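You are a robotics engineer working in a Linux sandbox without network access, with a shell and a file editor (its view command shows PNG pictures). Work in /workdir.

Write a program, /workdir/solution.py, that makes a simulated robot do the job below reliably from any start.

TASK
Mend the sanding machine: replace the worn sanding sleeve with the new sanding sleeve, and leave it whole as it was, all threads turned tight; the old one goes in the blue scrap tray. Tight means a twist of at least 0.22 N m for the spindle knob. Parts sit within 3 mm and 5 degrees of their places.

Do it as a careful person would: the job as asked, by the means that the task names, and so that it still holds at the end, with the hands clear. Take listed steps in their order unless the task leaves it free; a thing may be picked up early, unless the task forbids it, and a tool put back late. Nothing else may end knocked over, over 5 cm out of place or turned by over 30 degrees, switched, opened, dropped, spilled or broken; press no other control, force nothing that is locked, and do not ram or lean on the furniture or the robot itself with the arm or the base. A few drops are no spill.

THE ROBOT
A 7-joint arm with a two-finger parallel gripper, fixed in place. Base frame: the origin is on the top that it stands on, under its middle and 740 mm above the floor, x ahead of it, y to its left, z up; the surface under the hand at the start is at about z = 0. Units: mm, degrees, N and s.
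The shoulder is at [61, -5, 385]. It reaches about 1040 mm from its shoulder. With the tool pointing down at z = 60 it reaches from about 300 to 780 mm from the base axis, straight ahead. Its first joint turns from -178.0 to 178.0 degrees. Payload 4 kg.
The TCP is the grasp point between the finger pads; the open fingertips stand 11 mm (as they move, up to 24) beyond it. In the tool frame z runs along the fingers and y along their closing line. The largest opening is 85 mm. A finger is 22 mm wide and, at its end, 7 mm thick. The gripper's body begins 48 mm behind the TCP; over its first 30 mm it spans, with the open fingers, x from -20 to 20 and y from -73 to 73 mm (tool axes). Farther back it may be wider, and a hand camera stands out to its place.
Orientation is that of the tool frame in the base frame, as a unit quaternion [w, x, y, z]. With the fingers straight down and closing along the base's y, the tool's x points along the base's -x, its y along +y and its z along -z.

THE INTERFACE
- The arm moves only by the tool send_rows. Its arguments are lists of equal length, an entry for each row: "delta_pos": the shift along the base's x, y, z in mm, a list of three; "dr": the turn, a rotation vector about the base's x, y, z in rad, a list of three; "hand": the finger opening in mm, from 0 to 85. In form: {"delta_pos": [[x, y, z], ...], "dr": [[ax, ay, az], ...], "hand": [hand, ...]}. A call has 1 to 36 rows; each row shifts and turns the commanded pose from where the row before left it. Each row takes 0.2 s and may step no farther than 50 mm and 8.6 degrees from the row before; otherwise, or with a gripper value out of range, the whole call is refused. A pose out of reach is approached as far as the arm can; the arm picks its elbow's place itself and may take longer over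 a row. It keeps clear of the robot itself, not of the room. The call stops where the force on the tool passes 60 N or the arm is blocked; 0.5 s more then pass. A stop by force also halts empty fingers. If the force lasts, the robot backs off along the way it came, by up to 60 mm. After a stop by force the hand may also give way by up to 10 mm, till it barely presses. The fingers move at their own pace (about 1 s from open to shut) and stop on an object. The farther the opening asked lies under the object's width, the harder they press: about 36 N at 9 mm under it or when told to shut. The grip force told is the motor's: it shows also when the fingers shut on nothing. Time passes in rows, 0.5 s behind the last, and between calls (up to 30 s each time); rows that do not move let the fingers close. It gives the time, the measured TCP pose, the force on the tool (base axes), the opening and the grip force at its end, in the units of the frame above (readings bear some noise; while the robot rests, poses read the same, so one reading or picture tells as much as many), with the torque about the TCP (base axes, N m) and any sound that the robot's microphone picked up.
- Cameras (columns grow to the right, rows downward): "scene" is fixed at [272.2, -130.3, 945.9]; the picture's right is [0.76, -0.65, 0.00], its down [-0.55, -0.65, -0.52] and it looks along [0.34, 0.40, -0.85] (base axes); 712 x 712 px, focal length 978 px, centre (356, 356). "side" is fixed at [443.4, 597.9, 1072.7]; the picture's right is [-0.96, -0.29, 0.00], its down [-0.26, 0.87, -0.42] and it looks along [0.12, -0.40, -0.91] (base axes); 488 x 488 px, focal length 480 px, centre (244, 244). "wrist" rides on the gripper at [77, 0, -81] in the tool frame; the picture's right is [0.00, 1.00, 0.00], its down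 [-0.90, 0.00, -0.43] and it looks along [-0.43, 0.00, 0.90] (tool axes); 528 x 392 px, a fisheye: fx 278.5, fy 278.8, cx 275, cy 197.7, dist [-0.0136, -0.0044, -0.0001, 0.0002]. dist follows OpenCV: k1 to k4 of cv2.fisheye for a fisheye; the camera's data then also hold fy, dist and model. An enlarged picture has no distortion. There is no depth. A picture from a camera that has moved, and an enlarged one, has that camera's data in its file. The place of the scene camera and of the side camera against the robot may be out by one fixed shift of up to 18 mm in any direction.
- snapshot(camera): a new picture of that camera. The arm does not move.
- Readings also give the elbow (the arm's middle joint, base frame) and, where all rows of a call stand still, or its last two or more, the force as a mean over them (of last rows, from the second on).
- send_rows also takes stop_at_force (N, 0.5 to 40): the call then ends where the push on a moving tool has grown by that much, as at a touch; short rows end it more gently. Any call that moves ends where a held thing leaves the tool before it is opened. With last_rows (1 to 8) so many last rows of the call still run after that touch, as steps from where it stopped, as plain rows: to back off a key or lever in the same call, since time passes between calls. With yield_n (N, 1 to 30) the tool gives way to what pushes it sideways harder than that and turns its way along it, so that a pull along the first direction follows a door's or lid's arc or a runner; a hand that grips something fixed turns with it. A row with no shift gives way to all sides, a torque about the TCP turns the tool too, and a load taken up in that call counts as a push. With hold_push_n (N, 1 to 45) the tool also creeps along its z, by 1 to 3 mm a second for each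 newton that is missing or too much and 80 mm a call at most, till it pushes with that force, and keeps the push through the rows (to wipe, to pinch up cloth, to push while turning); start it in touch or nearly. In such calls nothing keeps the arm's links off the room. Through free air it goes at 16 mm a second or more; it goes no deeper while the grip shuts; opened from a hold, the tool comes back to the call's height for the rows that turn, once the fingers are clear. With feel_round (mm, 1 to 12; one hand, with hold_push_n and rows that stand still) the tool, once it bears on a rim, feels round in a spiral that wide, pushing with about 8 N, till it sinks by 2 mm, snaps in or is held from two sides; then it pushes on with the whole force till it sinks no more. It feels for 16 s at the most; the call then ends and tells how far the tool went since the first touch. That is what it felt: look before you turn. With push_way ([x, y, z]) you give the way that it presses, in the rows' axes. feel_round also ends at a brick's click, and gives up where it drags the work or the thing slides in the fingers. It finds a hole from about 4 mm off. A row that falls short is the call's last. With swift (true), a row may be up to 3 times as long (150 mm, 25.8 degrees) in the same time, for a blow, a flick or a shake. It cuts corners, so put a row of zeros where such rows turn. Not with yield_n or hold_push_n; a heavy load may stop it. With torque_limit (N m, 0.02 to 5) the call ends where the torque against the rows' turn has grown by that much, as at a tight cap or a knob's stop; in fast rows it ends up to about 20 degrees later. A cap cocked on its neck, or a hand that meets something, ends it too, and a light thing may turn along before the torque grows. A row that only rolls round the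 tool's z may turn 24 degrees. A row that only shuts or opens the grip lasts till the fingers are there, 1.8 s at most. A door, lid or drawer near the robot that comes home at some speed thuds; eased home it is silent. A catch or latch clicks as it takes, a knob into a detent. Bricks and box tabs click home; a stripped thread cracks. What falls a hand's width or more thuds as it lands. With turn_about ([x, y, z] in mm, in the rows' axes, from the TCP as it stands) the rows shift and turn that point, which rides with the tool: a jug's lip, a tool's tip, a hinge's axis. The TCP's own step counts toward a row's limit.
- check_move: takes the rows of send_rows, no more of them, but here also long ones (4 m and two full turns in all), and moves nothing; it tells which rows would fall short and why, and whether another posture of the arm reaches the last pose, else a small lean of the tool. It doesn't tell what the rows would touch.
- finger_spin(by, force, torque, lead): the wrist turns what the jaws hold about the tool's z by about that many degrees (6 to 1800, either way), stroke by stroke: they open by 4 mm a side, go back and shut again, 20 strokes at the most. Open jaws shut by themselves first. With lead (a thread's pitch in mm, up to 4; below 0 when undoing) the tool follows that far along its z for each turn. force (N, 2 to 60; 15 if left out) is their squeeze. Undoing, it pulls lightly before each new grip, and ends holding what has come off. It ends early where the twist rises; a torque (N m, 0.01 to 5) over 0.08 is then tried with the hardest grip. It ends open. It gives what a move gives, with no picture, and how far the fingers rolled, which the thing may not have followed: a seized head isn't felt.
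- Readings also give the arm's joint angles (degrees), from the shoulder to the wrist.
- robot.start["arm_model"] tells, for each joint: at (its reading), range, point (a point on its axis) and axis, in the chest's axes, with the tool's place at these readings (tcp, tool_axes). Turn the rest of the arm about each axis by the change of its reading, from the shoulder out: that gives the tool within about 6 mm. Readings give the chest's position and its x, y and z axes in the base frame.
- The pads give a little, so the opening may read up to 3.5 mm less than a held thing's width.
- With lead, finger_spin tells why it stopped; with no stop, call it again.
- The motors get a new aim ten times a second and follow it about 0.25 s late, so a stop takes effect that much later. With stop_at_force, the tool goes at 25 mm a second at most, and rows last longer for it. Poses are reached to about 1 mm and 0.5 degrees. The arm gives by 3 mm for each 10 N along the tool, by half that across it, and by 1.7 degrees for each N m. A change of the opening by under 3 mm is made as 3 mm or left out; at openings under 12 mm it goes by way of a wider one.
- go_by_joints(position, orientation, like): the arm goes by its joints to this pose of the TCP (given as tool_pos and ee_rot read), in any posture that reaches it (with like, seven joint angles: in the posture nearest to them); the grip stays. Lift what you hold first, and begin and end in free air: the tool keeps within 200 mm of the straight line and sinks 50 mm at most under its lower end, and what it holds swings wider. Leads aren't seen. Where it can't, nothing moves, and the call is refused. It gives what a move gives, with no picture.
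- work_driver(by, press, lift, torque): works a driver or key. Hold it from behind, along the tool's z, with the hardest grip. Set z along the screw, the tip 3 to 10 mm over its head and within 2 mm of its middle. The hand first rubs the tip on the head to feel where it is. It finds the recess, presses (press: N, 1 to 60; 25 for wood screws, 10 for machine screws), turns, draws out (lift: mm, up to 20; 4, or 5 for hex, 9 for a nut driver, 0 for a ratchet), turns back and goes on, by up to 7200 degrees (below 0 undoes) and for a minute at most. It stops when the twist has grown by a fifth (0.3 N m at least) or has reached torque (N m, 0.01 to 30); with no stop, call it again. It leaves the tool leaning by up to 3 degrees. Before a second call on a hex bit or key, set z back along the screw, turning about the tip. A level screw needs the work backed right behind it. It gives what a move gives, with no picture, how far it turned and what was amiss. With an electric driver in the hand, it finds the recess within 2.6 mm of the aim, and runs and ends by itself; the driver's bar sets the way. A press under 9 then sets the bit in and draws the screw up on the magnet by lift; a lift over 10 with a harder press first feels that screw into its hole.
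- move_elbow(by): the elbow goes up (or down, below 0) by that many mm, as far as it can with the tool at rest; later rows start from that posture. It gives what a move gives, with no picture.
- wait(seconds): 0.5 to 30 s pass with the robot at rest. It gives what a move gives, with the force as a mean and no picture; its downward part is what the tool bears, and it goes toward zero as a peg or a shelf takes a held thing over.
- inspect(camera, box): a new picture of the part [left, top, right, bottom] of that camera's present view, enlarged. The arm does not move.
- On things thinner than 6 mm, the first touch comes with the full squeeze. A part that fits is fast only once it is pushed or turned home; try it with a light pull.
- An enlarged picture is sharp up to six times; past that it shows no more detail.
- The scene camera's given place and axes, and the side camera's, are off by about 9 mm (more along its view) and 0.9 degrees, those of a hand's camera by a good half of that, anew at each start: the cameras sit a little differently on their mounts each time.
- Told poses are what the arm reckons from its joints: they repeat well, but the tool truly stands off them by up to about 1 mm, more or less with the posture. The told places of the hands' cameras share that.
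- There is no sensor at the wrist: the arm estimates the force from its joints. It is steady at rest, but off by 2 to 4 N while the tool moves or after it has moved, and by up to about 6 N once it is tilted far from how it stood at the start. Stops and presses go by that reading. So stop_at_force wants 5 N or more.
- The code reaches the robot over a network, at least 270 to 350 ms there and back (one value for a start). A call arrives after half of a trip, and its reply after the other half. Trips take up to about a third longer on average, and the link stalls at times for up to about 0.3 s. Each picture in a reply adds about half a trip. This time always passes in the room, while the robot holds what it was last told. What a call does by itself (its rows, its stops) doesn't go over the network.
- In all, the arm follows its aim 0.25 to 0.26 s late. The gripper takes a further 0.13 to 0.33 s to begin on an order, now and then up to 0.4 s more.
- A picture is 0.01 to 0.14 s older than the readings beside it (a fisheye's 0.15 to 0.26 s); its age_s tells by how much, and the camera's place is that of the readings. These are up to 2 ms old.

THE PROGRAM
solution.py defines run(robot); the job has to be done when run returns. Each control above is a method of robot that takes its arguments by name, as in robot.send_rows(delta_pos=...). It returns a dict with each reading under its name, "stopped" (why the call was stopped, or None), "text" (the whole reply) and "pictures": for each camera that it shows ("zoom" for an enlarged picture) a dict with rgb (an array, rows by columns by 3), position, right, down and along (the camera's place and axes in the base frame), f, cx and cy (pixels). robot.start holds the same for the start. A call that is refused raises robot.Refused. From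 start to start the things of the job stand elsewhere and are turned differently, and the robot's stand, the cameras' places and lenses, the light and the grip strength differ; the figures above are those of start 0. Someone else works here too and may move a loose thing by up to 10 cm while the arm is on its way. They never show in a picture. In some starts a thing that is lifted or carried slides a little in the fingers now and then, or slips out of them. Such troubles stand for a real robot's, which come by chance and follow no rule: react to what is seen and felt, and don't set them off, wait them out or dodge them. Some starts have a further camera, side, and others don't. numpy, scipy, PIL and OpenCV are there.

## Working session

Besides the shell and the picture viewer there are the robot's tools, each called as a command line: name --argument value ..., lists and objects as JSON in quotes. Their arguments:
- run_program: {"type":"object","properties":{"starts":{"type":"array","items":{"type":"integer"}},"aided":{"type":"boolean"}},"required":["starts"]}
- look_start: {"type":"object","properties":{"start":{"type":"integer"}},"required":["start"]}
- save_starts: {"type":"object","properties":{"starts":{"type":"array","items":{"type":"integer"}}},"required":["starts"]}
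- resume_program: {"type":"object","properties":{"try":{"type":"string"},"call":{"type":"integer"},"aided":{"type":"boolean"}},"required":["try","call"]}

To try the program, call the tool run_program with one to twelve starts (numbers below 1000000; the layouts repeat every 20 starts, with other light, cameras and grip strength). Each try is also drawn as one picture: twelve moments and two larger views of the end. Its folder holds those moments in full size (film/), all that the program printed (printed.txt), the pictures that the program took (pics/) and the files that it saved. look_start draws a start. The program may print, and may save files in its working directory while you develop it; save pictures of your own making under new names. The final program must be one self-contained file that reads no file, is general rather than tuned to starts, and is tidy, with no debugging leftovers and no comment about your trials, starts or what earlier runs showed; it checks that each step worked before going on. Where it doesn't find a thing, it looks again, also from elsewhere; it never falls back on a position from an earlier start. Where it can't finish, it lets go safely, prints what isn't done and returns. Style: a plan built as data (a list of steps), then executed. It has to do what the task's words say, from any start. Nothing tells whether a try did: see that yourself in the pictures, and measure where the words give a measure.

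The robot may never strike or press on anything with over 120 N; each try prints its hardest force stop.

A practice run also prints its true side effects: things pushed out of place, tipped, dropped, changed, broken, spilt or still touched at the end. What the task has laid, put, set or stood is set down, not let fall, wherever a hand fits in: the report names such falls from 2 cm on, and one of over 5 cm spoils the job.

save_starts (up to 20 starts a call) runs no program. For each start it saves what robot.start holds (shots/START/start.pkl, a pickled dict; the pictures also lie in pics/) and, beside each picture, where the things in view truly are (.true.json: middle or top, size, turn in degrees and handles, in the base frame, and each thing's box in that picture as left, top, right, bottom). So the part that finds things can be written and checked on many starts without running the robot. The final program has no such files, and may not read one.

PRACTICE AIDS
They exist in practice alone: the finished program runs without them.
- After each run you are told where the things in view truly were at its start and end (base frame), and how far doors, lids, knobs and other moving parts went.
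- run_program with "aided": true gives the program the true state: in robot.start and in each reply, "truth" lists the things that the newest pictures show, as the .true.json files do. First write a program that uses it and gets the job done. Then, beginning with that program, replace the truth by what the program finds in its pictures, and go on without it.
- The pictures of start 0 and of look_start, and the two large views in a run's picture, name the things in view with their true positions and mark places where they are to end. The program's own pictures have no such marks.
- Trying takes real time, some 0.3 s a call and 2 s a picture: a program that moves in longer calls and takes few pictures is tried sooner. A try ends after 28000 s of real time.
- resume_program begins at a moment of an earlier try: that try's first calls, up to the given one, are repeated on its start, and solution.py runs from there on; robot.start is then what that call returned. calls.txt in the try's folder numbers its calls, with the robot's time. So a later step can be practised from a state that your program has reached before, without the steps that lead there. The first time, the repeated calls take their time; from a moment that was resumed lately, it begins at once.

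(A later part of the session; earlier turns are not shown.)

```bash
cd /workdir && sed -n 420,900p solution.py
```

```text
    start = np.zeros(9 + 3 * len(sightings))
    start[6:8] = spindle[:2]
    x = optimize.least_squares(residuals, start, loss="soft_l1", f_scale=2.0).x
    return *unpack(x), float(np.abs(x[9:]).max())


def outside_hull(view, pixels, points):
    """How far the pixels lie outside the outline of a convex body with these corner points, in mm."""
    middle = points.mean(0) - view.frame.pos
    look = unit(middle)
    across = np.array(square_to(look)).T
    flat = [(d @ across) / (d @ look)[:, None] for d in (view.rays(pixels), points - view.frame.pos)]
    corners = flat[1][cv2.convexHull(flat[1].astype(np.float32), returnPoints=False)[:, 0]]
    normals = unit((np.roll(corners, -1, 0) - corners) @ [[0, -1], [1, 0]])
    blur = (1.4 if view.fisheye else 0.8) / view.focal[0]
    return ((flat[0] @ normals.T - (corners * normals).sum(1)).max(1) + blur) * np.linalg.norm(middle)


def fit_outline(view, pixels, shape, start, scales):
    """Fits shape(x), the corners of a convex body, to an outline that may be partly hidden.

    Gives x and the share of the outline that it explains."""
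    pixels = pixels[view.shows(pixels, 3)]
    pixels = pixels[::max(1, len(pixels) // 200)]
    x = np.array(start, float)
    if len(pixels) < 12:
        return x, 0.0
    for scale in scales:
        def residuals(x):
            off = outside_hull(view, pixels, shape(x)) / scale
            return np.where(off > 0, np.sqrt(2 * np.sqrt(1 + off ** 2) - 2), -np.sqrt(np.log1p(off ** 2) + 1e-12))
        x = optimize.least_squares(residuals, x, max_nfev=30).x
    return x, float(np.mean(np.abs(outside_hull(view, pixels, shape(x))) < 2 * scales[-1]))


def tray_corners(middle, turn):
    round_off = 10.0
    u, v = (np.array(TRAY_HALF) - round_off)[:, None] * [towards(turn), towards(turn + 90)]
    return np.vstack([circle(at_height(middle + i * u + j * v, z), round_off, count=12)
                      for i in (-1, 1) for j in (-1, 1) for z in (0, TRAY_RIM)])


def blue_outlines(view):
    blue = (tint(view, "blue") > 0.13).astype(np.uint8)
    return blobs(cv2.morphologyEx(blue, cv2.MORPH_OPEN, np.ones((3, 3))), 60)


def find_tray(view):
    """The blue tray's middle and turn, or None."""
    outlines = blue_outlines(view)
    if not outlines:
        return None
    first = view.on_level(outlines[0], TRAY_RIM).mean(0)
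    outline = np.vstack([o for o in outlines if level_gap(view.on_level(o, TRAY_RIM).mean(0), first) < 150])
    middle, size, turn = cv2.minAreaRect(view.on_level(outline, TRAY_RIM)[:, :2].astype(np.float32))
    if max(size) < 110 or min(size) < 60 or max(size) > 260:
        return None
    x, share = max((fit_outline(view, outline, lambda x: tray_corners(at_height(x, 0), x[2]),
                                [*middle, turn + quarter], (5, 2)) for quarter in (0, 90)), key=lambda f: f[1])
    return (at_height(x, 0), x[2]) if share > 0.35 else None


def tray_stays(view, tray):
    """Whether the blue in this view still lies within the tray's outline."""
    outlines = blue_outlines(view)
    return bool(outlines) and np.percentile(outside_hull(view, outlines[0], tray_corners(*tray)), 95) < 12


class Edges:
    """Rates how plainly a picture shows edges along given curves."""

    def __init__(self, view, near, blur):
        blur = max(0.7, blur * view.pixels_per_mm(near))
        image, level = (cv2.GaussianBlur(view.rgb, (0, 0), k * blur) for k in (1, 5))
        self.view = view
        self.slopes = [cv2.Sobel(image, cv2.CV_32F, *order) * blur / (3 * level + 60) for order in ((1, 0), (0, 1))]

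    def rate(self, points, tangents):
        """The evidence, up to 1, for each curve. The last axis but one runs along the curves."""
        pixels = self.view.project(points)
        way = unit(self.view.project(points + 0.1 * tangents) - pixels).reshape(-1, points.shape[-2], 2)
        where = pixels.reshape(way.shape).astype(np.float32)
        gx, gy = (np.concatenate([cv2.remap(slope, where[i:i + 30000], None, cv2.INTER_LINEAR)
                                  for i in range(0, len(where), 30000)]) for slope in self.slopes)
        across = np.linalg.norm(gx * way[..., 1:] - gy * way[..., :1], axis=-1)
        along = np.linalg.norm(gx * way[..., :1] + gy * way[..., 1:], axis=-1)
        excess = across - 1.5 * along
        return np.maximum(excess / (np.abs(excess) + 0.12), -0.2).mean(-1).reshape(points.shape[:-2])


def rim_points(rims):
    """Points and tangents on rims (radius, height, first and last azimuth, lobe), in the part's own frame."""
    def curve(shift):
        pieces = []
        for radius, height, first, last, lobe in rims:
            t = np.radians(np.linspace(first, last, 24, endpoint=False) + (last - first) / 48) + shift
            r = radius + lobe * np.cos(6 * t)
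            pieces.append(np.column_stack([r * np.cos(t), r * np.sin(t), np.full(len(t), height)]))
        return np.vstack(pieces)
    return curve(0), unit(curve(1e-3) - curve(0))


def knob_turn(view, top):
    """The azimuth of one of the six lobes of a level knob whose star has its upper face there, and the evidence."""
    points, tangents = rim_points([(KNOB_MEAN_RADIUS, -0.3, first, first + 120, KNOB_LOBE) for first in (0, 120, 240)])
    turns = np.array([about_vertical(-turn).as_matrix() for turn in range(60)])
    scores = Edges(view, top, 0.6).rate(top + points @ turns, tangents @ turns)
    return float(ndimage.gaussian_filter1d(scores, 2, mode="wrap").argmax()), float(scores.max())


def wall_points(radius, eye, heights):
    """Points and tangents on the two lines along which an upright tube's outline runs, seen from `eye`."""
    spread = np.degrees(np.arccos(min(radius / np.hypot(*eye[:2]), 1)))
    points = np.array([radius * towards(azimuth(eye) + side * spread) + h * UP for side in (-1, 1) for h in heights])
    return points, np.tile(UP, (len(points), 1))


def fit_held(view, part, tool, in_hand):
    """Finds a held part by its edges, near `in_hand` in the tool's frame. Gives its place there and the evidence."""
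    side = unit(np.cross(in_hand.axis, [1, 0, 0]))
    own = np.column_stack([np.cross(side, in_hand.axis), side, in_hand.axis])
    points, tangents = rim_points(part.rims)
    if part.height == SLEEVE_LENGTH:
        eye = (tool.into(view.frame.pos) - in_hand.foot) @ own
        walls = wall_points(SLEEVE_RADIUS - 0.5, eye, np.linspace(3, 45, 24))
        points, tangents = np.vstack([points, walls[0]]), np.vstack([tangents, walls[1]])
    pivot = part.height * UP
    start = in_hand.foot + own @ pivot
    ray = unit(start - tool.into(view.frame.pos))
    basis = np.array([np.cross([0, 1, 0], ray), [0, 1, 0], ray])

    def poses(x):
        turn = Rotation.from_rotvec(np.column_stack([x[:, 4], x[:, 3], 0 * x[:, 3]]), degrees=True).as_matrix() @ own
        return start + x[:, :3] @ basis - turn @ pivot, turn

    def rate(edges, x):
        feet, turn = poses(x)
        turn = np.swapaxes(tool.rot.as_matrix() @ turn, 1, 2)
        doubt = 2e-4 * np.abs(x).sum(1) + 0.012 * np.minimum(np.abs(x[:, 2]), 2.5)
        return edges.rate(tool.out(feet)[:, None] + points @ turn, tangents @ turn) - doubt

    grid = np.array(np.meshgrid(np.arange(-12, 12.1, 0.75), (-0.8, 0, 0.8), np.arange(-12, 12.1, 4),
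                                np.arange(-20, 20.1, 4), 0)).reshape(5, -1).T
    coarse, fine = (Edges(view, tool.out(start), blur) for blur in (0.5, 0.15))
    steps = np.vstack([np.zeros(5), np.diag([0.3, 0.3, 1.5, 1.5, 0.7])])
    fits = []
    for x in grid[np.argsort(-rate(coarse, grid))[:4]]:
        for edges in (coarse, fine):
            best = optimize.minimize(lambda x: -rate(edges, x[None])[0], x, method="Nelder-Mead",
                                     options={"initial_simplex": x + steps, "xatol": 0.03, "fatol": 1e-3})
            x = best.x
        fits.append(best)
    best = min(fits, key=lambda fit: fit.fun)
    feet, turn = poses(best.x[None])
    return Place(feet[0], turn[0][:, 2]), float(-best.fun)


# ------------------------------------------------------------- loose parts
# Each finder takes a view, a point on a floor and a radius round that point. It lists (score, place).

def cylinder(radius, low, high, middle=(0, 0, 0), count=16):
    return np.vstack([circle(np.add(middle, z * UP), radius, count=count) for z in (low, high)])


def tube(middle, axis):
    return np.vstack([circle(middle + end * SLEEVE_LENGTH / 2 * axis, SLEEVE_RADIUS, axis, 48) for end in (-1, 1)])


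KNOB_PIECES = [cylinder(10, 0, 8), cylinder(17.1, 8, 22)] + [
    np.vstack([cylinder(7, 8, 22, end * 13.5 * towards(lobe), 12) for end in (-1, 1)]) for lobe in (30, 90, 150)]
KNOB_RESTS = [(tilt, turn) for tilt, last in ((0, 60), (48, 360), (90, 360), (180, 60)) for turn in range(0, last, 10)]


def from_above(view, centre, half):
    """The view redrawn as if its camera looked straight down, with one pixel to the mm at the centre's height."""
    pixels = view.project(level_grid(centre, half, 1.0))
    rgb = view.sample(pixels, cv2.GaussianBlur(view.rgb, (0, 0), max(0.3, 0.4 * view.pixels_per_mm(centre))))
    rgb[~view.shows(pixels)] = np.median(view.rgb, axis=(0, 1))
    offset = view.frame.pos - centre
    return View({"rgb": rgb, "position": view.frame.pos, "right": [0, 1, 0], "down": [1, 0, 0], "along": -UP,
                 "f": offset[2], "cx": half + 0.5 + offset[1], "cy": half + 0.5 + offset[0]})


def peaks(image, spacing, least, most):
    """The highest local maxima, as rows of indices."""
    found = np.argwhere((image == ndimage.maximum_filter(image, spacing)) & (image > least))
    return found[np.argsort(-image[tuple(found.T)])[:most]]


def seeds(chart, dark, centre, within):
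    """Spots on the floor under the dark patches that have about the knob's size."""
    patches = cv2.GaussianBlur(dark, (0, 0), 9) - cv2.GaussianBlur(dark, (0, 0), 36)
    spots = [chart.on_level(pixel[::-1], centre[2] + 18) for pixel in peaks(patches, 18, 0.15, 16)]
    return [at_height(spot, centre[2]) for spot in spots if level_gap(spot, centre) < within + 10]


def match_knob(chart, solid, brass, spot):
    """Slides the knob's silhouette and insert over the chart near a spot, in each way that it can rest.

    Gives the best score and place."""
    half, slide = 45, 12
    corner = np.round(chart.project(spot + KNOB.height / 2 * UP)).astype(int) - half
    solid, brass = (cv2.getRectSubPix(image, (2 * (half + slide) + 1,) * 2, (corner + half).astype(float).tolist())
                    for image in (solid, brass))

    def matched(image, frame, pieces, margin):
        mask = np.zeros((2 * half + 1,) * 2, np.float32)
        for piece in pieces:
            pixels = np.round(8 * (chart.project(frame.out(piece)) - corner)).astype(np.int32)
            cv2.fillConvexPoly(mask, cv2.convexHull(pixels), 1.0, shift=3)
        band = cv2.dilate(mask, cv2.getStructuringElement(cv2.MORPH_ELLIPSE, (2 * margin + 1,) * 2)) - mask
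        return cv2.matchTemplate(image, mask / max(mask.sum(), 1) - band / max(band.sum(), 1), cv2.TM_CCORR)

    fits = []
    for tilt, turn in KNOB_RESTS:
        rot = about_vertical(turn) * Rotation.from_euler("y", tilt, degrees=True)
        lowest = rot.apply(np.vstack(KNOB_PIECES))[:, 2].min()
        frame = Frame(spot - at_height(rot.apply(KNOB.height / 2 * UP), lowest), rot)
        scores = matched(solid, frame, KNOB_PIECES, 5)
        facing = rot.apply(UP) @ unit(chart.frame.pos - spot)
        if abs(facing) > 0.25:
            face = KNOB.height * (facing > 0)
            scores = scores + 0.5 * matched(brass, frame, [cylinder(INSERT_RADIUS, face, face)], 3)
        best = np.unravel_index(scores.argmax(), scores.shape)
        fits.append((float(scores[best]), Place(frame.pos + [*np.subtract(best, slide), 0], rot.apply(UP))))
    return max(fits, key=lambda fit: fit[0])


def ring_evidence(edges, feet, rings):
    """How plainly each of the rings (radius, height) shows over each of the feet."""
    curves = [rim_points([(radius, height, -180, 180, 0)]) for radius, height in rings]
    return np.stack([edges.rate(feet[..., None, :] + points, tangents) for points, tangents in curves], -1)


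def find_level_knobs(view, centre, within):
    """A knob that lies flat shows its insert in the middle of the star; upside down, also the hub round the insert."""
    edges, brass = Edges(view, centre, 0.25), tint(view, "brass")
    foot = centre
    for half, step in ((within, 0.5), (0.6, 0.1)):
        near = level_grid(foot, half, step).reshape(-1, 3)
        rings = ring_evidence(edges, near, KNOB.rings + (OVERTURNED_HUB_RING,))
        gold = view.sample(view.project(near[:, None] + circle(INSERT_HEIGHT * UP, 5, count=16)), brass).mean(1)
        best = (rings[:, :2].mean(1) + 4 * gold).argmax()
        foot = near[best]
    overturned = rings[best, 2] > 0.25
    turn, star = knob_turn(view, foot + (13 if overturned else INSERT_HEIGHT) * UP)
    if gold[best] < 0.04 or star < 0.36:
        return []
    return [(star, Place(foot + KNOB.height * UP, -UP, turn) if overturned else Place(foot, UP, turn))]


def find_knobs(view, centre, within):
    chart = from_above(view, centre + 12 * UP, int(within) + 50)
    level = shade(chart, 0.5)
    around = ndimage.percentile_filter(level[::8, ::8], 70, size=11)
    dark = np.clip((cv2.resize(around, level.shape) - level - 0.25) / 0.45, 0, 1)
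    brass = np.clip((tint(chart, "brass") - 0.06) / 0.08, 0, 1)
    found = []
    for spot in seeds(chart, dark, centre, within):
        score, place = match_knob(chart, np.maximum(dark, brass), brass, spot)
        if score > 0.6 and (level := find_level_knobs(view, at_height(middle_of(KNOB, place), centre[2]), 12)):
            found.append((score + 0.2, level[0][1]))
        elif score > 0.7 and abs(place.axis[2]) < 0.99:
            found.append((score, place))
    return found


def tube_evidence(edges, place):
    """How plainly a sleeve's outline and the near halves of its ends show at this place."""
    offset = edges.view.frame.pos - place.foot
    side = unit(np.cross(place.axis, offset))
    own = np.array([np.cross(side, place.axis), side, place.axis])
    walls = wall_points(SLEEVE_RADIUS - 0.3, own @ offset, np.linspace(3, SLEEVE_LENGTH - 3, 24))
    ends = rim_points([(SLEEVE_RADIUS - 0.5, height, -70, 70, 0) for height in (0, SLEEVE_LENGTH)])
    points, tangents = (np.vstack(pair) @ own for pair in zip(walls, ends))
    return float(edges.rate(place.foot + points[None], tangents)[0])


def banded_patches(chart, turn):
    """How much each pixel looks like the middle of a worn sleeve that lies this way: dark bands between two walls."""
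    slope = np.stack(np.gradient(shade(chart, 1.2)), -1)
    patch = level_grid([0, 0, 0], 50, 1.0)
    along, across = (patch @ towards(turn + quarter) for quarter in (0, 90))
    rise, fall = (np.abs(slope @ towards(turn + quarter)[:2]) for quarter in (0, 90))

    def mean(excess, middle, half_width):
        window = (np.abs(along) < 35) & (np.abs(across - middle) < half_width)
        return cv2.filter2D(np.clip(excess / 0.02, -0.5, 1), -1, window / window.sum())

    bands = rise - 1.5 * fall
    beyond = np.maximum(*(mean(bands, side * 31, 5) for side in (-1, 1)))
    walls = np.minimum(*(mean(fall - 1.5 * rise, side * SLEEVE_RADIUS, 1.5) for side in (-1, 1)))
    return mean(bands, 0, 17) - np.maximum(beyond, 0) + 0.5 * walls


def find_worn_sleeves(view, centre, within):
    axle = centre + SLEEVE_RADIUS * UP
    chart = from_above(view, axle, int(within) + 50)
    turns = np.arange(0, 180, 6)
    scores = np.array([banded_patches(chart, turn) for turn in turns])
    edges = [Edges(view, centre, blur) for blur in (1.5, 0.7)]

    def lying(x):
        return Place(at_height(x, axle[2]) - SLEEVE_LENGTH / 2 * towards(x[2]), towards(x[2]))

    found = []
    for i, j in peaks(scores.max(0), 40, 0.2, 4):
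        start, turn = chart.on_level(np.array([j, i]), axle[2]), turns[scores[:, i, j].argmax()]
        x = max((at_height(start + shift * towards(turn), turn) for shift in range(-16, 17, 2)),
                key=lambda x: tube_evidence(edges[0], lying(x)))
        for level in edges:
            x = optimize.minimize(lambda x: -tube_evidence(level, lying(x)), x, method="Nelder-Mead", options={
                "initial_simplex": x + 2 * np.eye(4, 3), "xatol": 0.2, "fatol": 0.01}).x
        found.append((float(scores[:, i, j].max()) + tube_evidence(edges[1], lying(x)), lying(x)))
    return [fit for fit in found if fit[0] > 0.85]


def find_new_sleeves(view, centre, within):
    red = cv2.morphologyEx((tint(view, "red") > 0.11).astype(np.uint8), cv2.MORPH_CLOSE, np.ones((3, 3)))
    found = []
    for outline in blobs(red, 40)[:6]:
        flat = view.on_level(outline, centre[2] + SLEEVE_RADIUS)[:, :2]
        start = (flat.min(0) + flat.max(0)) / 2
        if level_gap(start, centre) > within + 40:
            continue
        scales = (3, max(0.35, 0.7 / view.pixels_per_mm(at_height(start, centre[2]))))
        z = centre[2] + SLEEVE_LENGTH / 2
        x, share = fit_outline(view, outline, lambda x: tube(at_height(x, z), UP), start, scales)
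        fits = [(share, Place(at_height(x, centre[2]), UP))]
        if share < 0.85:
            z = centre[2] + SLEEVE_RADIUS
            turn = azimuth(np.linalg.svd(flat - flat.mean(0), full_matrices=False)[2][0])
            x, share = fit_outline(view, outline, lambda x: tube(at_height(x, z), towards(x[2])),
                                   [*start, turn], scales)
            fits.append((share - 0.05, Place(at_height(x, z) - SLEEVE_LENGTH / 2 * towards(x[2]), towards(x[2]))))
        found.append(max(fits, key=lambda fit: fit[0]))
    return [fit for fit in found if fit[0] > 0.5]


def find_washers(view, centre, within):
    coarse, fine = (Edges(view, centre, blur) for blur in (0.8, 0.2))
    grid = level_grid(centre, within, 1.5)
    found = []
    for axis, rings in ((UP, WASHER.rings), (-UP, OVERTURNED_WASHER_RINGS)):
        for i, j in peaks(ring_evidence(coarse, grid, rings[:2]).mean(-1), 15, 0.3, 5):
            near = level_grid(grid[i, j], 1.4, 0.2).reshape(-1, 3)
            foot = near[ring_evidence(fine, near, rings).mean(-1).argmax()]
            evidence = ring_evidence(fine, foot[None], rings)[0]
            if evidence.min() > 0.25 and all(level_gap(foot, place.foot) > 10 for _, place in found):
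                found.append((float(evidence.mean()), Place(foot + WASHER.height * (axis[2] < 0) * UP, axis)))
    return [fit for fit in found if fit[0] > 0.45]


def height_on_spindle(view, spindle, rings, low, high):
    """The foot's height at which these rings show best round the spindle's axis, and their evidence."""
    side = unit(np.cross(UP, view.frame.pos - spindle))
    feet = np.array([at_height(spindle + off * side, z) for z in np.arange(low, high, 0.25) for off in (-0.6, 0, 0.6)])
    evidence = ring_evidence(Edges(view, feet[0], 0.3), feet, rings).mean(-1)
    return float(feet[evidence.argmax(), 2]), float(evidence.max())


def tray_cover(view, tray):
    """The share of the tray's floor that something hides."""
    floor = level_grid([0, 0, 0], 1, 0.05).reshape(-1, 3) * [TRAY_HALF[0] - 8, TRAY_HALF[1] - 8, 0]
    pixels = view.project(at_height(tray[0], TRAY_FLOOR) + about_vertical(tray[1]).apply(floor))
    return float(np.mean(view.sample(pixels, tint(view, "blue")) < 0.06))


FINDERS = {KNOB: find_knobs, WASHER: find_washers, NEW: find_new_sleeves, WORN: find_worn_sleeves}


# --------------------------------------------------------------------- arm

def reach_margin(pose):
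    """How far, in mm, the wrist stays inside the shell that the elbow can span, and the hand off the robot's body."""
    wrist = pose.out([0, 0, -310])
    span = np.hypot(np.hypot(*wrist[:2]) - 61, wrist[2] - 385)
    return min(span - 255, 722 - span, np.hypot(*wrist[:2]) - 215, np.hypot(*pose.pos[:2]) - 215)


def swing_of(pose):
    return wrap(heading_of(pose) - azimuth(pose.pos))


def aloft(pose, z):
    """The nearest pose within reach that is at least this high and does not lean much."""
    over = hand_at(at_height(pose.pos, max(z, pose.pos[2])), heading_of(pose), np.clip(lean_of(pose), -35, 35))
    shifts = sorted(range(-300, 301, 10), key=abs)
    return max((over.at(over.pos + shift * towards(azimuth(over.pos))) for shift in shifts),
               key=lambda option: min(reach_margin(option), 12))


@lru_cache
def hand_points(opening):
    """Points all over the hand and along its camera's line of sight, in the tool's frame."""
    half = opening / 2
    boxes = [((-11, 11), (half, half + 9), (-12, 22)), ((-14, 14), (half, half + 28), (-45, -15)),
             ((-20, 20), (0, 73), (-78, -48)), ((-65, 45), (0, 42), (-150, -85)),
             ((62, 106), (0, 18), (-115, -72)), ((-50, 112), (0, 58), (-200, -150)), ((-50, 50), (0, 50), (-340, -200))]
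    points = np.vstack([list(product(*(np.linspace(a, b, 2 + int((b - a) / 30)) for a, b in box))) for box in boxes])
    return np.vstack([points, points * [1, -1, 1], np.linspace([20, 0, -10], [77, 0, -81], 4)])


class Arm:
    """Moves by absolute poses, keeps track of the commanded one and takes hand camera pictures."""

    def __init__(self, robot):
        self.robot = robot
        self.reading = robot.start
        self.aim = self.tool
        self.asked = 85.0
        self.twisted = False
        self.lens = robot.start["pictures"]["wrist"]
        self.mount = self.aim.inverse() * camera_frame(self.lens)
        self.fix = Frame([0, 0, 0], Rotation.identity())

    @property
    def tool(self):
        return tool_frame(self.reading)

    @property
    def opening(self):
        return self.reading["opening"]

    @property
    def grips(self):
        return self.opening > self.asked + 2

    @property
    def twist(self):
        return self.reading["moment"][2]

    def follow(self, poses, openings=None, **options):
        """Sends one row for each pose. Tells whether the call was stopped."""
        openings = openings or [self.asked] * len(poses)
        for first in range(0, len(poses), 36):
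            path, hands = [self.aim] + poses[first:first + 36], openings[first:first + 36]
            steps = list(zip(path, path[1:]))
            self.reading = self.robot.send_rows(
                delta_pos=[(b.pos - a.pos).tolist() for a, b in steps],
                dr=[(b.rot * a.rot.inv()).as_rotvec().tolist() for a, b in steps],
                hand=[float(h) for h in hands], **options)
            self.aim, self.asked = path[-1], hands[-1]
            if why := self.reading["stopped"]:
                self.aim = self._nearest(steps) if "row's line" in why else self.tool
                if "left the tool" in why:
                    raise Setback("the part slipped out of the fingers")
                return True
        return False

    def _nearest(self, steps):
        """A stop leaves the commanded pose on the rows' line, as far along as the tool got."""
        tool, options = self.tool, []
        for a, b in steps:
            shift, turn = b.pos - a.pos, (b.rot * a.rot.inv()).as_rotvec()
            way = np.concatenate([shift, 100 * turn])
            got = np.concatenate([tool.pos - a.pos, 100 * (tool.rot * a.rot.inv()).as_rotvec()])
            t = np.clip(got @ way / max(way @ way, 1e-9), 0, 1)
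            pose = Frame(a.pos + t * shift, Rotation.from_rotvec(t * turn) * a.rot)
            options.append((np.linalg.norm(got - t * way), pose))
        return min(options, key=lambda option: option[0])[1]

    def path(self, goal, step):
        """A straight way to the goal, on which the wrist does not pass through its stop."""
        start = self.aim
        turn = swing_of(goal) - swing_of(start) + wrap(azimuth(goal.pos) - azimuth(start.pos))
        if abs(wrap(turn)) < 15 and level_gap(goal.pos, start.pos) < 30:
            turn = wrap(turn)
        tilt = (start.rot.inv() * about_vertical(-turn) * goal.rot).as_rotvec()
        count = int(np.ceil(max(np.linalg.norm(goal.pos - start.pos) / step,
                                (abs(turn) + np.degrees(np.linalg.norm(tilt))) / 8.4, 1)))
        return [Frame(start.pos + t * (goal.pos - start.pos),
                      about_vertical(t * turn) * start.rot * Rotation.from_rotvec(t * tilt))
                for t in np.arange(1, count + 1) / count]

    def move(self, goal, opening=None, step=45.0):
        """A move through free air. The commanded pose drifts, so it is drawn towards the measured one."""
        poses = self.path(goal, step)
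        stopped = self.follow(poses, None if opening is None else [opening] * len(poses))
        if stopped or not self.tool.near(goal, 12, 8):
```

```bash
cd /workdir && sed -n 900,1260p solution.py
```

```text
        if stopped or not self.tool.near(goal, 12, 8):
            self.aim, self.twisted = self.tool, True
            raise Setback(f"the arm did not get to its pose ({self.reading['stopped'] or 'out of reach'})")
        self.aim = self.aim.at((self.aim.pos + self.tool.pos) / 2)

    def feel(self, goal, force, step):
        """A slow move that ends at a touch. Tells whether there was one.

        The force reading is noisy, so a stop counts only if the tool gets no farther on the next try."""
        for _ in range(4):
            before = self.aim
            if not self.follow(self.path(goal, step), stop_at_force=force):
                return False
            if self.aim.near(before, 0.7, 1) or self.aim.near(goal, 1, 1):
                break
        return True

    def feel_round(self):
        """Presses down lightly and feels round for the hole."""
        self.follow([self.aim] * 3, hold_push_n=8, feel_round=4, push_way=[0, 0, -1])
        self.aim = self.aim.at(self.tool.pos)

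    def rolled(self, degrees, rise=0.0, start=None):
        """Poses that roll the hand about the vertical."""
        start, count = start or self.aim, max(1, int(np.ceil(abs(degrees) / 23.5)))
        return [Frame(start.pos + t * rise * UP, about_vertical(t * degrees) * start.rot)
                for t in np.arange(1, count + 1) / count]

    def grip(self, opening):
        self.follow([self.aim], [opening])

    def face(self, bearing):
        """Rises, then goes by the joints to a high pose on this bearing, the elbow up and the wrist in mid range."""
        if self.aim.pos[2] < 380:
            self.follow(self.path(aloft(self.aim, 380), 45))
        goal, self.twisted = hand_at(480 * towards(bearing) + 400 * UP, bearing, 25), False
        x, y, z, w = goal.rot.as_quat().tolist()
        try:
            self.reading = self.robot.go_by_joints(position=goal.pos.tolist(), orientation=[w, x, y, z],
                                                   like=[bearing, 10, 0, 95, 0, 55, 0])
        except self.robot.Refused:
            self.move(goal)
            return
        self.aim = self.tool if self.reading["stopped"] else goal

    def look(self, points=None, margin=10):
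        """The hand camera's view, enlarged on the given points if there are any."""
        if points is None:
            return View(self.robot.snapshot(camera="wrist")["pictures"]["wrist"], self.fix)
        whole = View(self.lens)
        pixels = whole.project(points, self.tool * self.mount * self.fix)
        size = np.array(whole.rgb.shape[1::-1])
        half = float(np.clip(np.ptp(pixels, axis=0).max() / 2 + margin, 44, size.min() / 2))
        middle = np.clip((pixels.min(0) + pixels.max(0)) / 2, half, size - half)
        box = [int(v) for v in (*(middle - half), *(middle + half))]
        return View(self.robot.inspect(camera="wrist", box=box)["pictures"]["zoom"], self.fix)

    def tool_in(self, view):
        """The tool's frame when this hand camera picture was taken."""
        return view.told * self.mount.inverse()


# ------------------------------------------------------------------- bench

class Bench:
    """What is known of the machine, the tray and the parts that are not in the hand."""

    def __init__(self):
        self.spindle = self.table_turn = self.tray = None
        self.places = {}
        self.last_seen = {}

    @property
    def outward(self):
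        return azimuth(self.spindle)

    def on_spindle(self, z):
        return at_height(self.spindle, z)

    def beside_table(self, points):
        local = np.abs(about_vertical(-self.table_turn).apply(points - self.spindle))
        return np.linalg.norm(np.maximum(local[..., :2] - TABLE_HALF, 0), axis=-1)

    def floor_under(self, point):
        return at_height(point, 0.0 if self.beside_table(point) > 0 else TABLE_Z)

    def near_aisle(self, point):
        """The nearest point that is clear of the robot and not far from the line between it and the spindle."""
        way = towards(self.outward)
        along = max(point @ way, 280)
        point = point + (along - point @ way) * way
        on_line = min(along, self.spindle @ way) * way
        aside = at_height(point, 0) - on_line
        return on_line + unit(aside) * min(np.linalg.norm(aside), 200)

    def is_mounted(self, place):
        return level_gap(place.foot, self.spindle) < 8

    def is_scrapped(self, place):
        return level_gap(place.foot, self.tray[0]) < 30

    def could_rest(self, part, place, floor):
        """Whether the part can lie there on a floor of this height."""
        middle = middle_of(part, place)
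        taken = [middle_of(other, where) for other, where in self.places.items() if other != part]
        return (self.floor_under(middle)[2] == floor and level_gap(middle, self.spindle) > 30
                and all(level_gap(middle, point) > 20 for point in taken))

    def forget(self, part):
        if part in self.places:
            self.last_seen[part] = middle_of(part, self.places.pop(part))

    def posts(self, ignore=None):
        """Upright cylinders (middle, radius, top) round everything that stands about."""
        posts = [(self.spindle, DRUM_RADIUS, DRUM_TOP), (self.spindle, 8, THREAD_TIP), (self.tray[0], 80, TRAY_RIM)]
        for part, place in self.places.items():
            if part != ignore:
                middle, corners = middle_of(part, place), body(part, place, count=8)
                posts.append((middle, np.linalg.norm((corners - middle)[:, :2], axis=1).max(), corners[:, 2].max()))
        return posts

    def room_at(self, point):
        return min(level_gap(point, middle) - radius for middle, radius, top in self.posts() if top > point[2])

    def crowding(self, points, ignore=None):
        """How far the points intrude on a margin round the bench and the things on it, summed in mm."""
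        z, beside = points[:, 2], self.beside_table(points)
        gaps = [3 * z + 16, np.maximum(beside, 3 * (z - TABLE_Z) + 16)]
        gaps += [np.maximum(np.linalg.norm((points - middle)[:, :2], axis=1) - radius, z - top)
                 for middle, radius, top in self.posts(ignore)]
        unsurveyed = (beside > 20) & ((points - self.spindle) @ towards(self.outward) > -30) & (z < 170)
        return sum(max(0, 25 - gap.min()) for gap in gaps) + 60 * unsurveyed.mean()

    def awkwardness(self, pose, opening, ignore=None):
        """A cost for a pose that is close to things, hard to reach or hard on the wrist."""
        margin, swing = min(reach_margin(pose), reach_margin(pose.raised(70))), abs(swing_of(pose))
        return (4 * self.crowding(pose.out(hand_points(opening)), ignore) + 6 * max(0, 15 - margin)
                + 0.6 * abs(lean_of(pose)) + 0.05 * swing + 10 * max(0, swing - 135))

    def search_spots(self, part):
        """Points on the table and the bench to look round, the likeliest first."""
        last = self.last_seen.get(part, 0.6 * self.spindle)
        near = [self.on_spindle(TABLE_Z) + aside * towards(self.outward + 90) for aside in (-60, 0, 60)]
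        near += [self.spindle + 220 * towards(self.outward + side) for side in range(0, 360, 60)]
        far = [self.spindle + 400 * towards(self.outward + side) for side in range(60, 301, 40)]
        first = [at_height(last, 0)] if self.beside_table(last) > 0 else []
        return first + [spot for ring in (near, far) for spot in sorted(ring, key=lambda spot: level_gap(spot, last))
                        if 200 < np.hypot(*spot[:2]) < 950]


# -------------------------------------------------------------------- hand

def grip_headings(place):
    """The headings at which the fingers can shut on a level part; the knob is taken by its flats."""
    return np.arange(0, 360, 10) if place.turn is None else place.turn + np.arange(0, 360, 60)


class Handler:
    """Finds, takes, carries and sets down parts."""

    def __init__(self, robot):
        self.robot, self.arm, self.bench = robot, Arm(robot), Bench()
        self.held = self.in_hand = None
        self.gentle_grip = 37.5

    # ---- getting about

    def travel(self, goal, opening=None):
        """Up, over the spindle's height, and down to the goal."""
        arm = self.arm
        if arm.twisted:
            arm.face(azimuth(arm.aim.pos))
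        if not arm.aim.at(at_height(arm.aim.pos, goal.pos[2])).near(goal, 25, 20):
            hanging = 25 if self.held is None else max(25, np.linalg.norm(self.in_hand.foot) + 5)
            for via, width in ((aloft(arm.aim, 208 + hanging), None), (aloft(goal, 208 + hanging), opening)):
                if not arm.aim.near(via, 4, 2):
                    arm.move(via, width)
        if not arm.aim.near(goal, 2, 1) or opening not in (None, arm.asked):
            arm.move(goal, opening)
        self.check_hold()

    def look_down_on(self, point, height=330.0):
        """Brings the hand camera over the point, as far as the arm reaches and the room is known to be free."""
        pose = hand_at(point, azimuth(point), np.clip((np.hypot(*point[:2]) - 300) / 6, 0, 25))
        pos = at_height(self.bench.near_aisle(point - pose.rot.apply(self.arm.mount.pos)), height)
        self.travel(aloft(pose.at(pos), height), None if self.held else 85)

    # ---- finding parts

    def spot(self, part, centre, within, finder=None):
        """What the hand camera offers for the part round this point of a floor: (score, place), the best first."""
        extent = within + max(part.height / 2, 25)
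        view = self.arm.look(cylinder(extent, 0, part.height, centre))
        found = [(score, place) for score, place in (finder or FINDERS[part])(view, centre, within)
                 if level_gap(middle_of(part, place), centre) < within
                 and self.bench.could_rest(part, place, centre[2])]
        return sorted(found, key=lambda fit: -fit[0])

    def confirm(self, part, likely):
        """Looks at a likely place from several sides. Only a real part shows at the same spot from two of them."""
        centre = self.bench.floor_under(middle_of(part, likely))
        sightings = []
        for count, side in enumerate((-60, 60, 0, 180)):
            if count >= 2 and not sightings:
                break
            self.look_down_on(centre + 80 * towards(azimuth(centre - self.bench.spindle) + side), 290)
            sightings += self.spot(part, centre, 22)[:1]
            for pair in combinations(sightings, 2):
                if level_gap(*(middle_of(part, place) for _, place in pair)) < 8:
                    return max(pair, key=lambda fit: fit[0])[1]
        return None

    def see_spindle(self, heading):
        """A slanted close view of the spindle's upper part."""
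        bench = self.bench
        self.travel(aloft(hand_at(bench.spindle + 45 * towards(heading), heading), 262), 85)
        return self.arm.look(cylinder(26, 120, 215, bench.spindle))

    def find_mounted(self, part):
        """The part's place if it is on the spindle, or None."""
        bench = self.bench
        swing = np.clip(swing_of(self.arm.aim), -120, 120)
        for side in (0, 100 if swing < 0 else -100):
            view = self.see_spindle(bench.outward + swing + side)
            low = KNOB_SEAT if part == KNOB else part.seat
            z, evidence = height_on_spindle(view, bench.spindle, part.rings, low - 3, part.mouth + 3)
            if evidence > 0.5:
                turn = knob_turn(view, bench.on_spindle(z + INSERT_HEIGHT))[0] if part == KNOB else None
                return Place(bench.on_spindle(z), UP, turn)
        return None

    def find_scrapped(self):
        """The worn sleeve's place if it is in the tray, or None."""
        self.find_tray()
        tray = self.bench.tray
        view = self.arm.look(tray_corners(*tray))
        return Place(at_height(tray[0], TRAY_FLOOR), UP) if tray_cover(view, tray) > 0.035 else None

    def search(self, part):
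        bench = self.bench
        if part in bench.last_seen and level_gap(bench.last_seen[part], bench.spindle) < 40:
            if place := self.find_mounted(part):
                return place
        if part == WORN and (place := self.find_scrapped()):
            return place
        for centre in bench.search_spots(part):
            self.look_down_on(centre)
            for _, likely in self.spot(part, centre, 150)[:3]:
                if place := self.confirm(part, likely):
                    return place
        raise Setback(f"the {part.name} is not in sight")

    def locate(self, part):
        if part not in self.bench.places:
            self.bench.places[part] = self.search(part)
        return self.bench.places[part]

    def look_at(self, part, foot):
        """Looks closely at where the part should stand upright. Gives its place, or None."""
        found = self.spot(part, foot, 16, find_level_knobs if part == KNOB else None)
        return next((place for _, place in found if is_upright(place)), None)

    def find_tray(self):
        bench = self.bench
        points = [bench.tray[0]] if bench.tray else []
        for point in points + [bench.spindle] + [750 * towards(bench.outward + turn) for turn in (25, -25, 50, -50)]:
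            self.look_down_on(point)
            if tray := find_tray(self.arm.look()):
                bench.tray = tray
                return
        raise Setback("the scrap tray is not in sight")

    # ---- holding

    def reach_round(self, part, grip, opening=None):
        """Lowers the open fingers round the part, feeling the last of the way."""
        if not self.arm.aim.near(grip, 6, 3):
            self.travel(grip.raised(part.height - part.grip + 36 if opening is None else 70), opening or part.clear)
        if self.arm.feel(grip, 9, 5):
            self.bench.forget(part)
            raise Setback(f"the fingers met something beside the {part.name}")

    def close_on(self, part, place):
        """Shuts the fingers. A sleeve is held gently, or it would clamp the drum or crack."""
        arm = self.arm
        self.bench.forget(part)
        arm.grip(part.squeeze or self.gentle_grip)
        while part in SLEEVES and arm.reading["grasp_force"] > 22 and self.gentle_grip < 38.6:
            self.gentle_grip += 0.7
            arm.grip(part.clear)
            arm.grip(self.gentle_grip)
        if not part.width - 2.5 < arm.opening < 2 * max(radius for radius, _ in part.profile) + 2.5:
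            raise Setback(f"the fingers did not shut on the {part.name}")
        self.note_hold(part, place)

    def note_hold(self, part, place):
        """The fingers centre the part and square it to their pads."""
        tool = self.arm.tool
        axis = unit(tool.rot.inv().apply(place.axis) * [1, 0, 1])
        waist = tool.into(place.foot + part.waist * place.axis) * [1, 0, 1]
        self.held, self.in_hand = part, Place(waist - part.waist * axis, axis)

    def held_place(self, tool=None):
        tool = tool or self.arm.tool
        return Place(tool.out(self.in_hand.foot), tool.rot.apply(self.in_hand.axis))

    def check_hold(self):
        if self.held is not None and not self.arm.grips:
            raise Setback(f"the {self.held.name} slipped out of the fingers")

    def measure_hold(self):
        """Measures where the part sits in the fingers. Tells whether it was seen there."""
        view = self.arm.look(body(self.held, self.held_place(), 8), 4)
        seen, evidence = fit_held(view, self.held, self.arm.tool_in(view), self.in_hand)
        if evidence > 0.45:
            self.in_hand = seen
        return evidence > 0.45

    @property
    def upright_lean(self):
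        """The lean at which the held part stands upright."""
        return float(np.degrees(np.arctan2(self.in_hand.axis[0], -self.in_hand.axis[2])))

    def pose_over(self, point, heading, lean):
        """The pose that has the held part, or the fingertips, just down on this point of a floor."""
        pose = hand_at([0, 0, 0], heading, lean)
        place = self.held_place(pose)
        lowest = np.vstack([body(self.held, place), pose.out([[-11, 0, 22], [11, 0, 22]])])[:, 2].min()
        return pose.at(point - at_height(middle_of(self.held, place), lowest))

    def lower(self, goal, force=7.0, step=2.0):
        """Lowers the held part to the goal and on till it bears. Gives how high over the goal that was."""
        self.arm.feel(goal.raised(-6), force, step)
        self.check_hold()
        return self.arm.tool.pos[2] - goal.pos[2]

    def let_go(self, rise):
        part, place = self.held, self.held_place()
        self.arm.grip(max(part.clear, self.arm.opening + 20))
        self.held, self.bench.last_seen[part] = None, middle_of(part, place)
        self.arm.move(self.arm.aim.raised(rise))
        return place

    # ---- loose parts

    def park(self, lean=None):
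        """Sets the held part down on a free spot of the machine's table: upright, or with the hand at this lean."""
        arm, bench, part = self.arm, self.bench, self.held
        standing = lean is None and abs(self.upright_lean) <= MOST_LEAN
        if standing:
            self.measure_hold()
        if lean is None:
            lean = self.upright_lean if standing else 0.0
        spots = [bench.on_spindle(TABLE_Z) + 78 * towards(bench.outward + side) for side in range(90, 271, 15)]
        most_room = min(max(map(bench.room_at, spots)), 55)
        goal = min((self.pose_over(spot, bench.outward + swing, lean)
                    for spot in spots if bench.room_at(spot) >= most_room for swing in range(-150, 151, 15)),
                   key=lambda pose: bench.awkwardness(pose, part.clear) + 0.1 * abs(swing_of(pose) - swing_of(arm.aim)))
        self.travel(goal.raised(12))
        if self.lower(goal) > 9:
            raise Setback(f"something is under the {part.name}")
```

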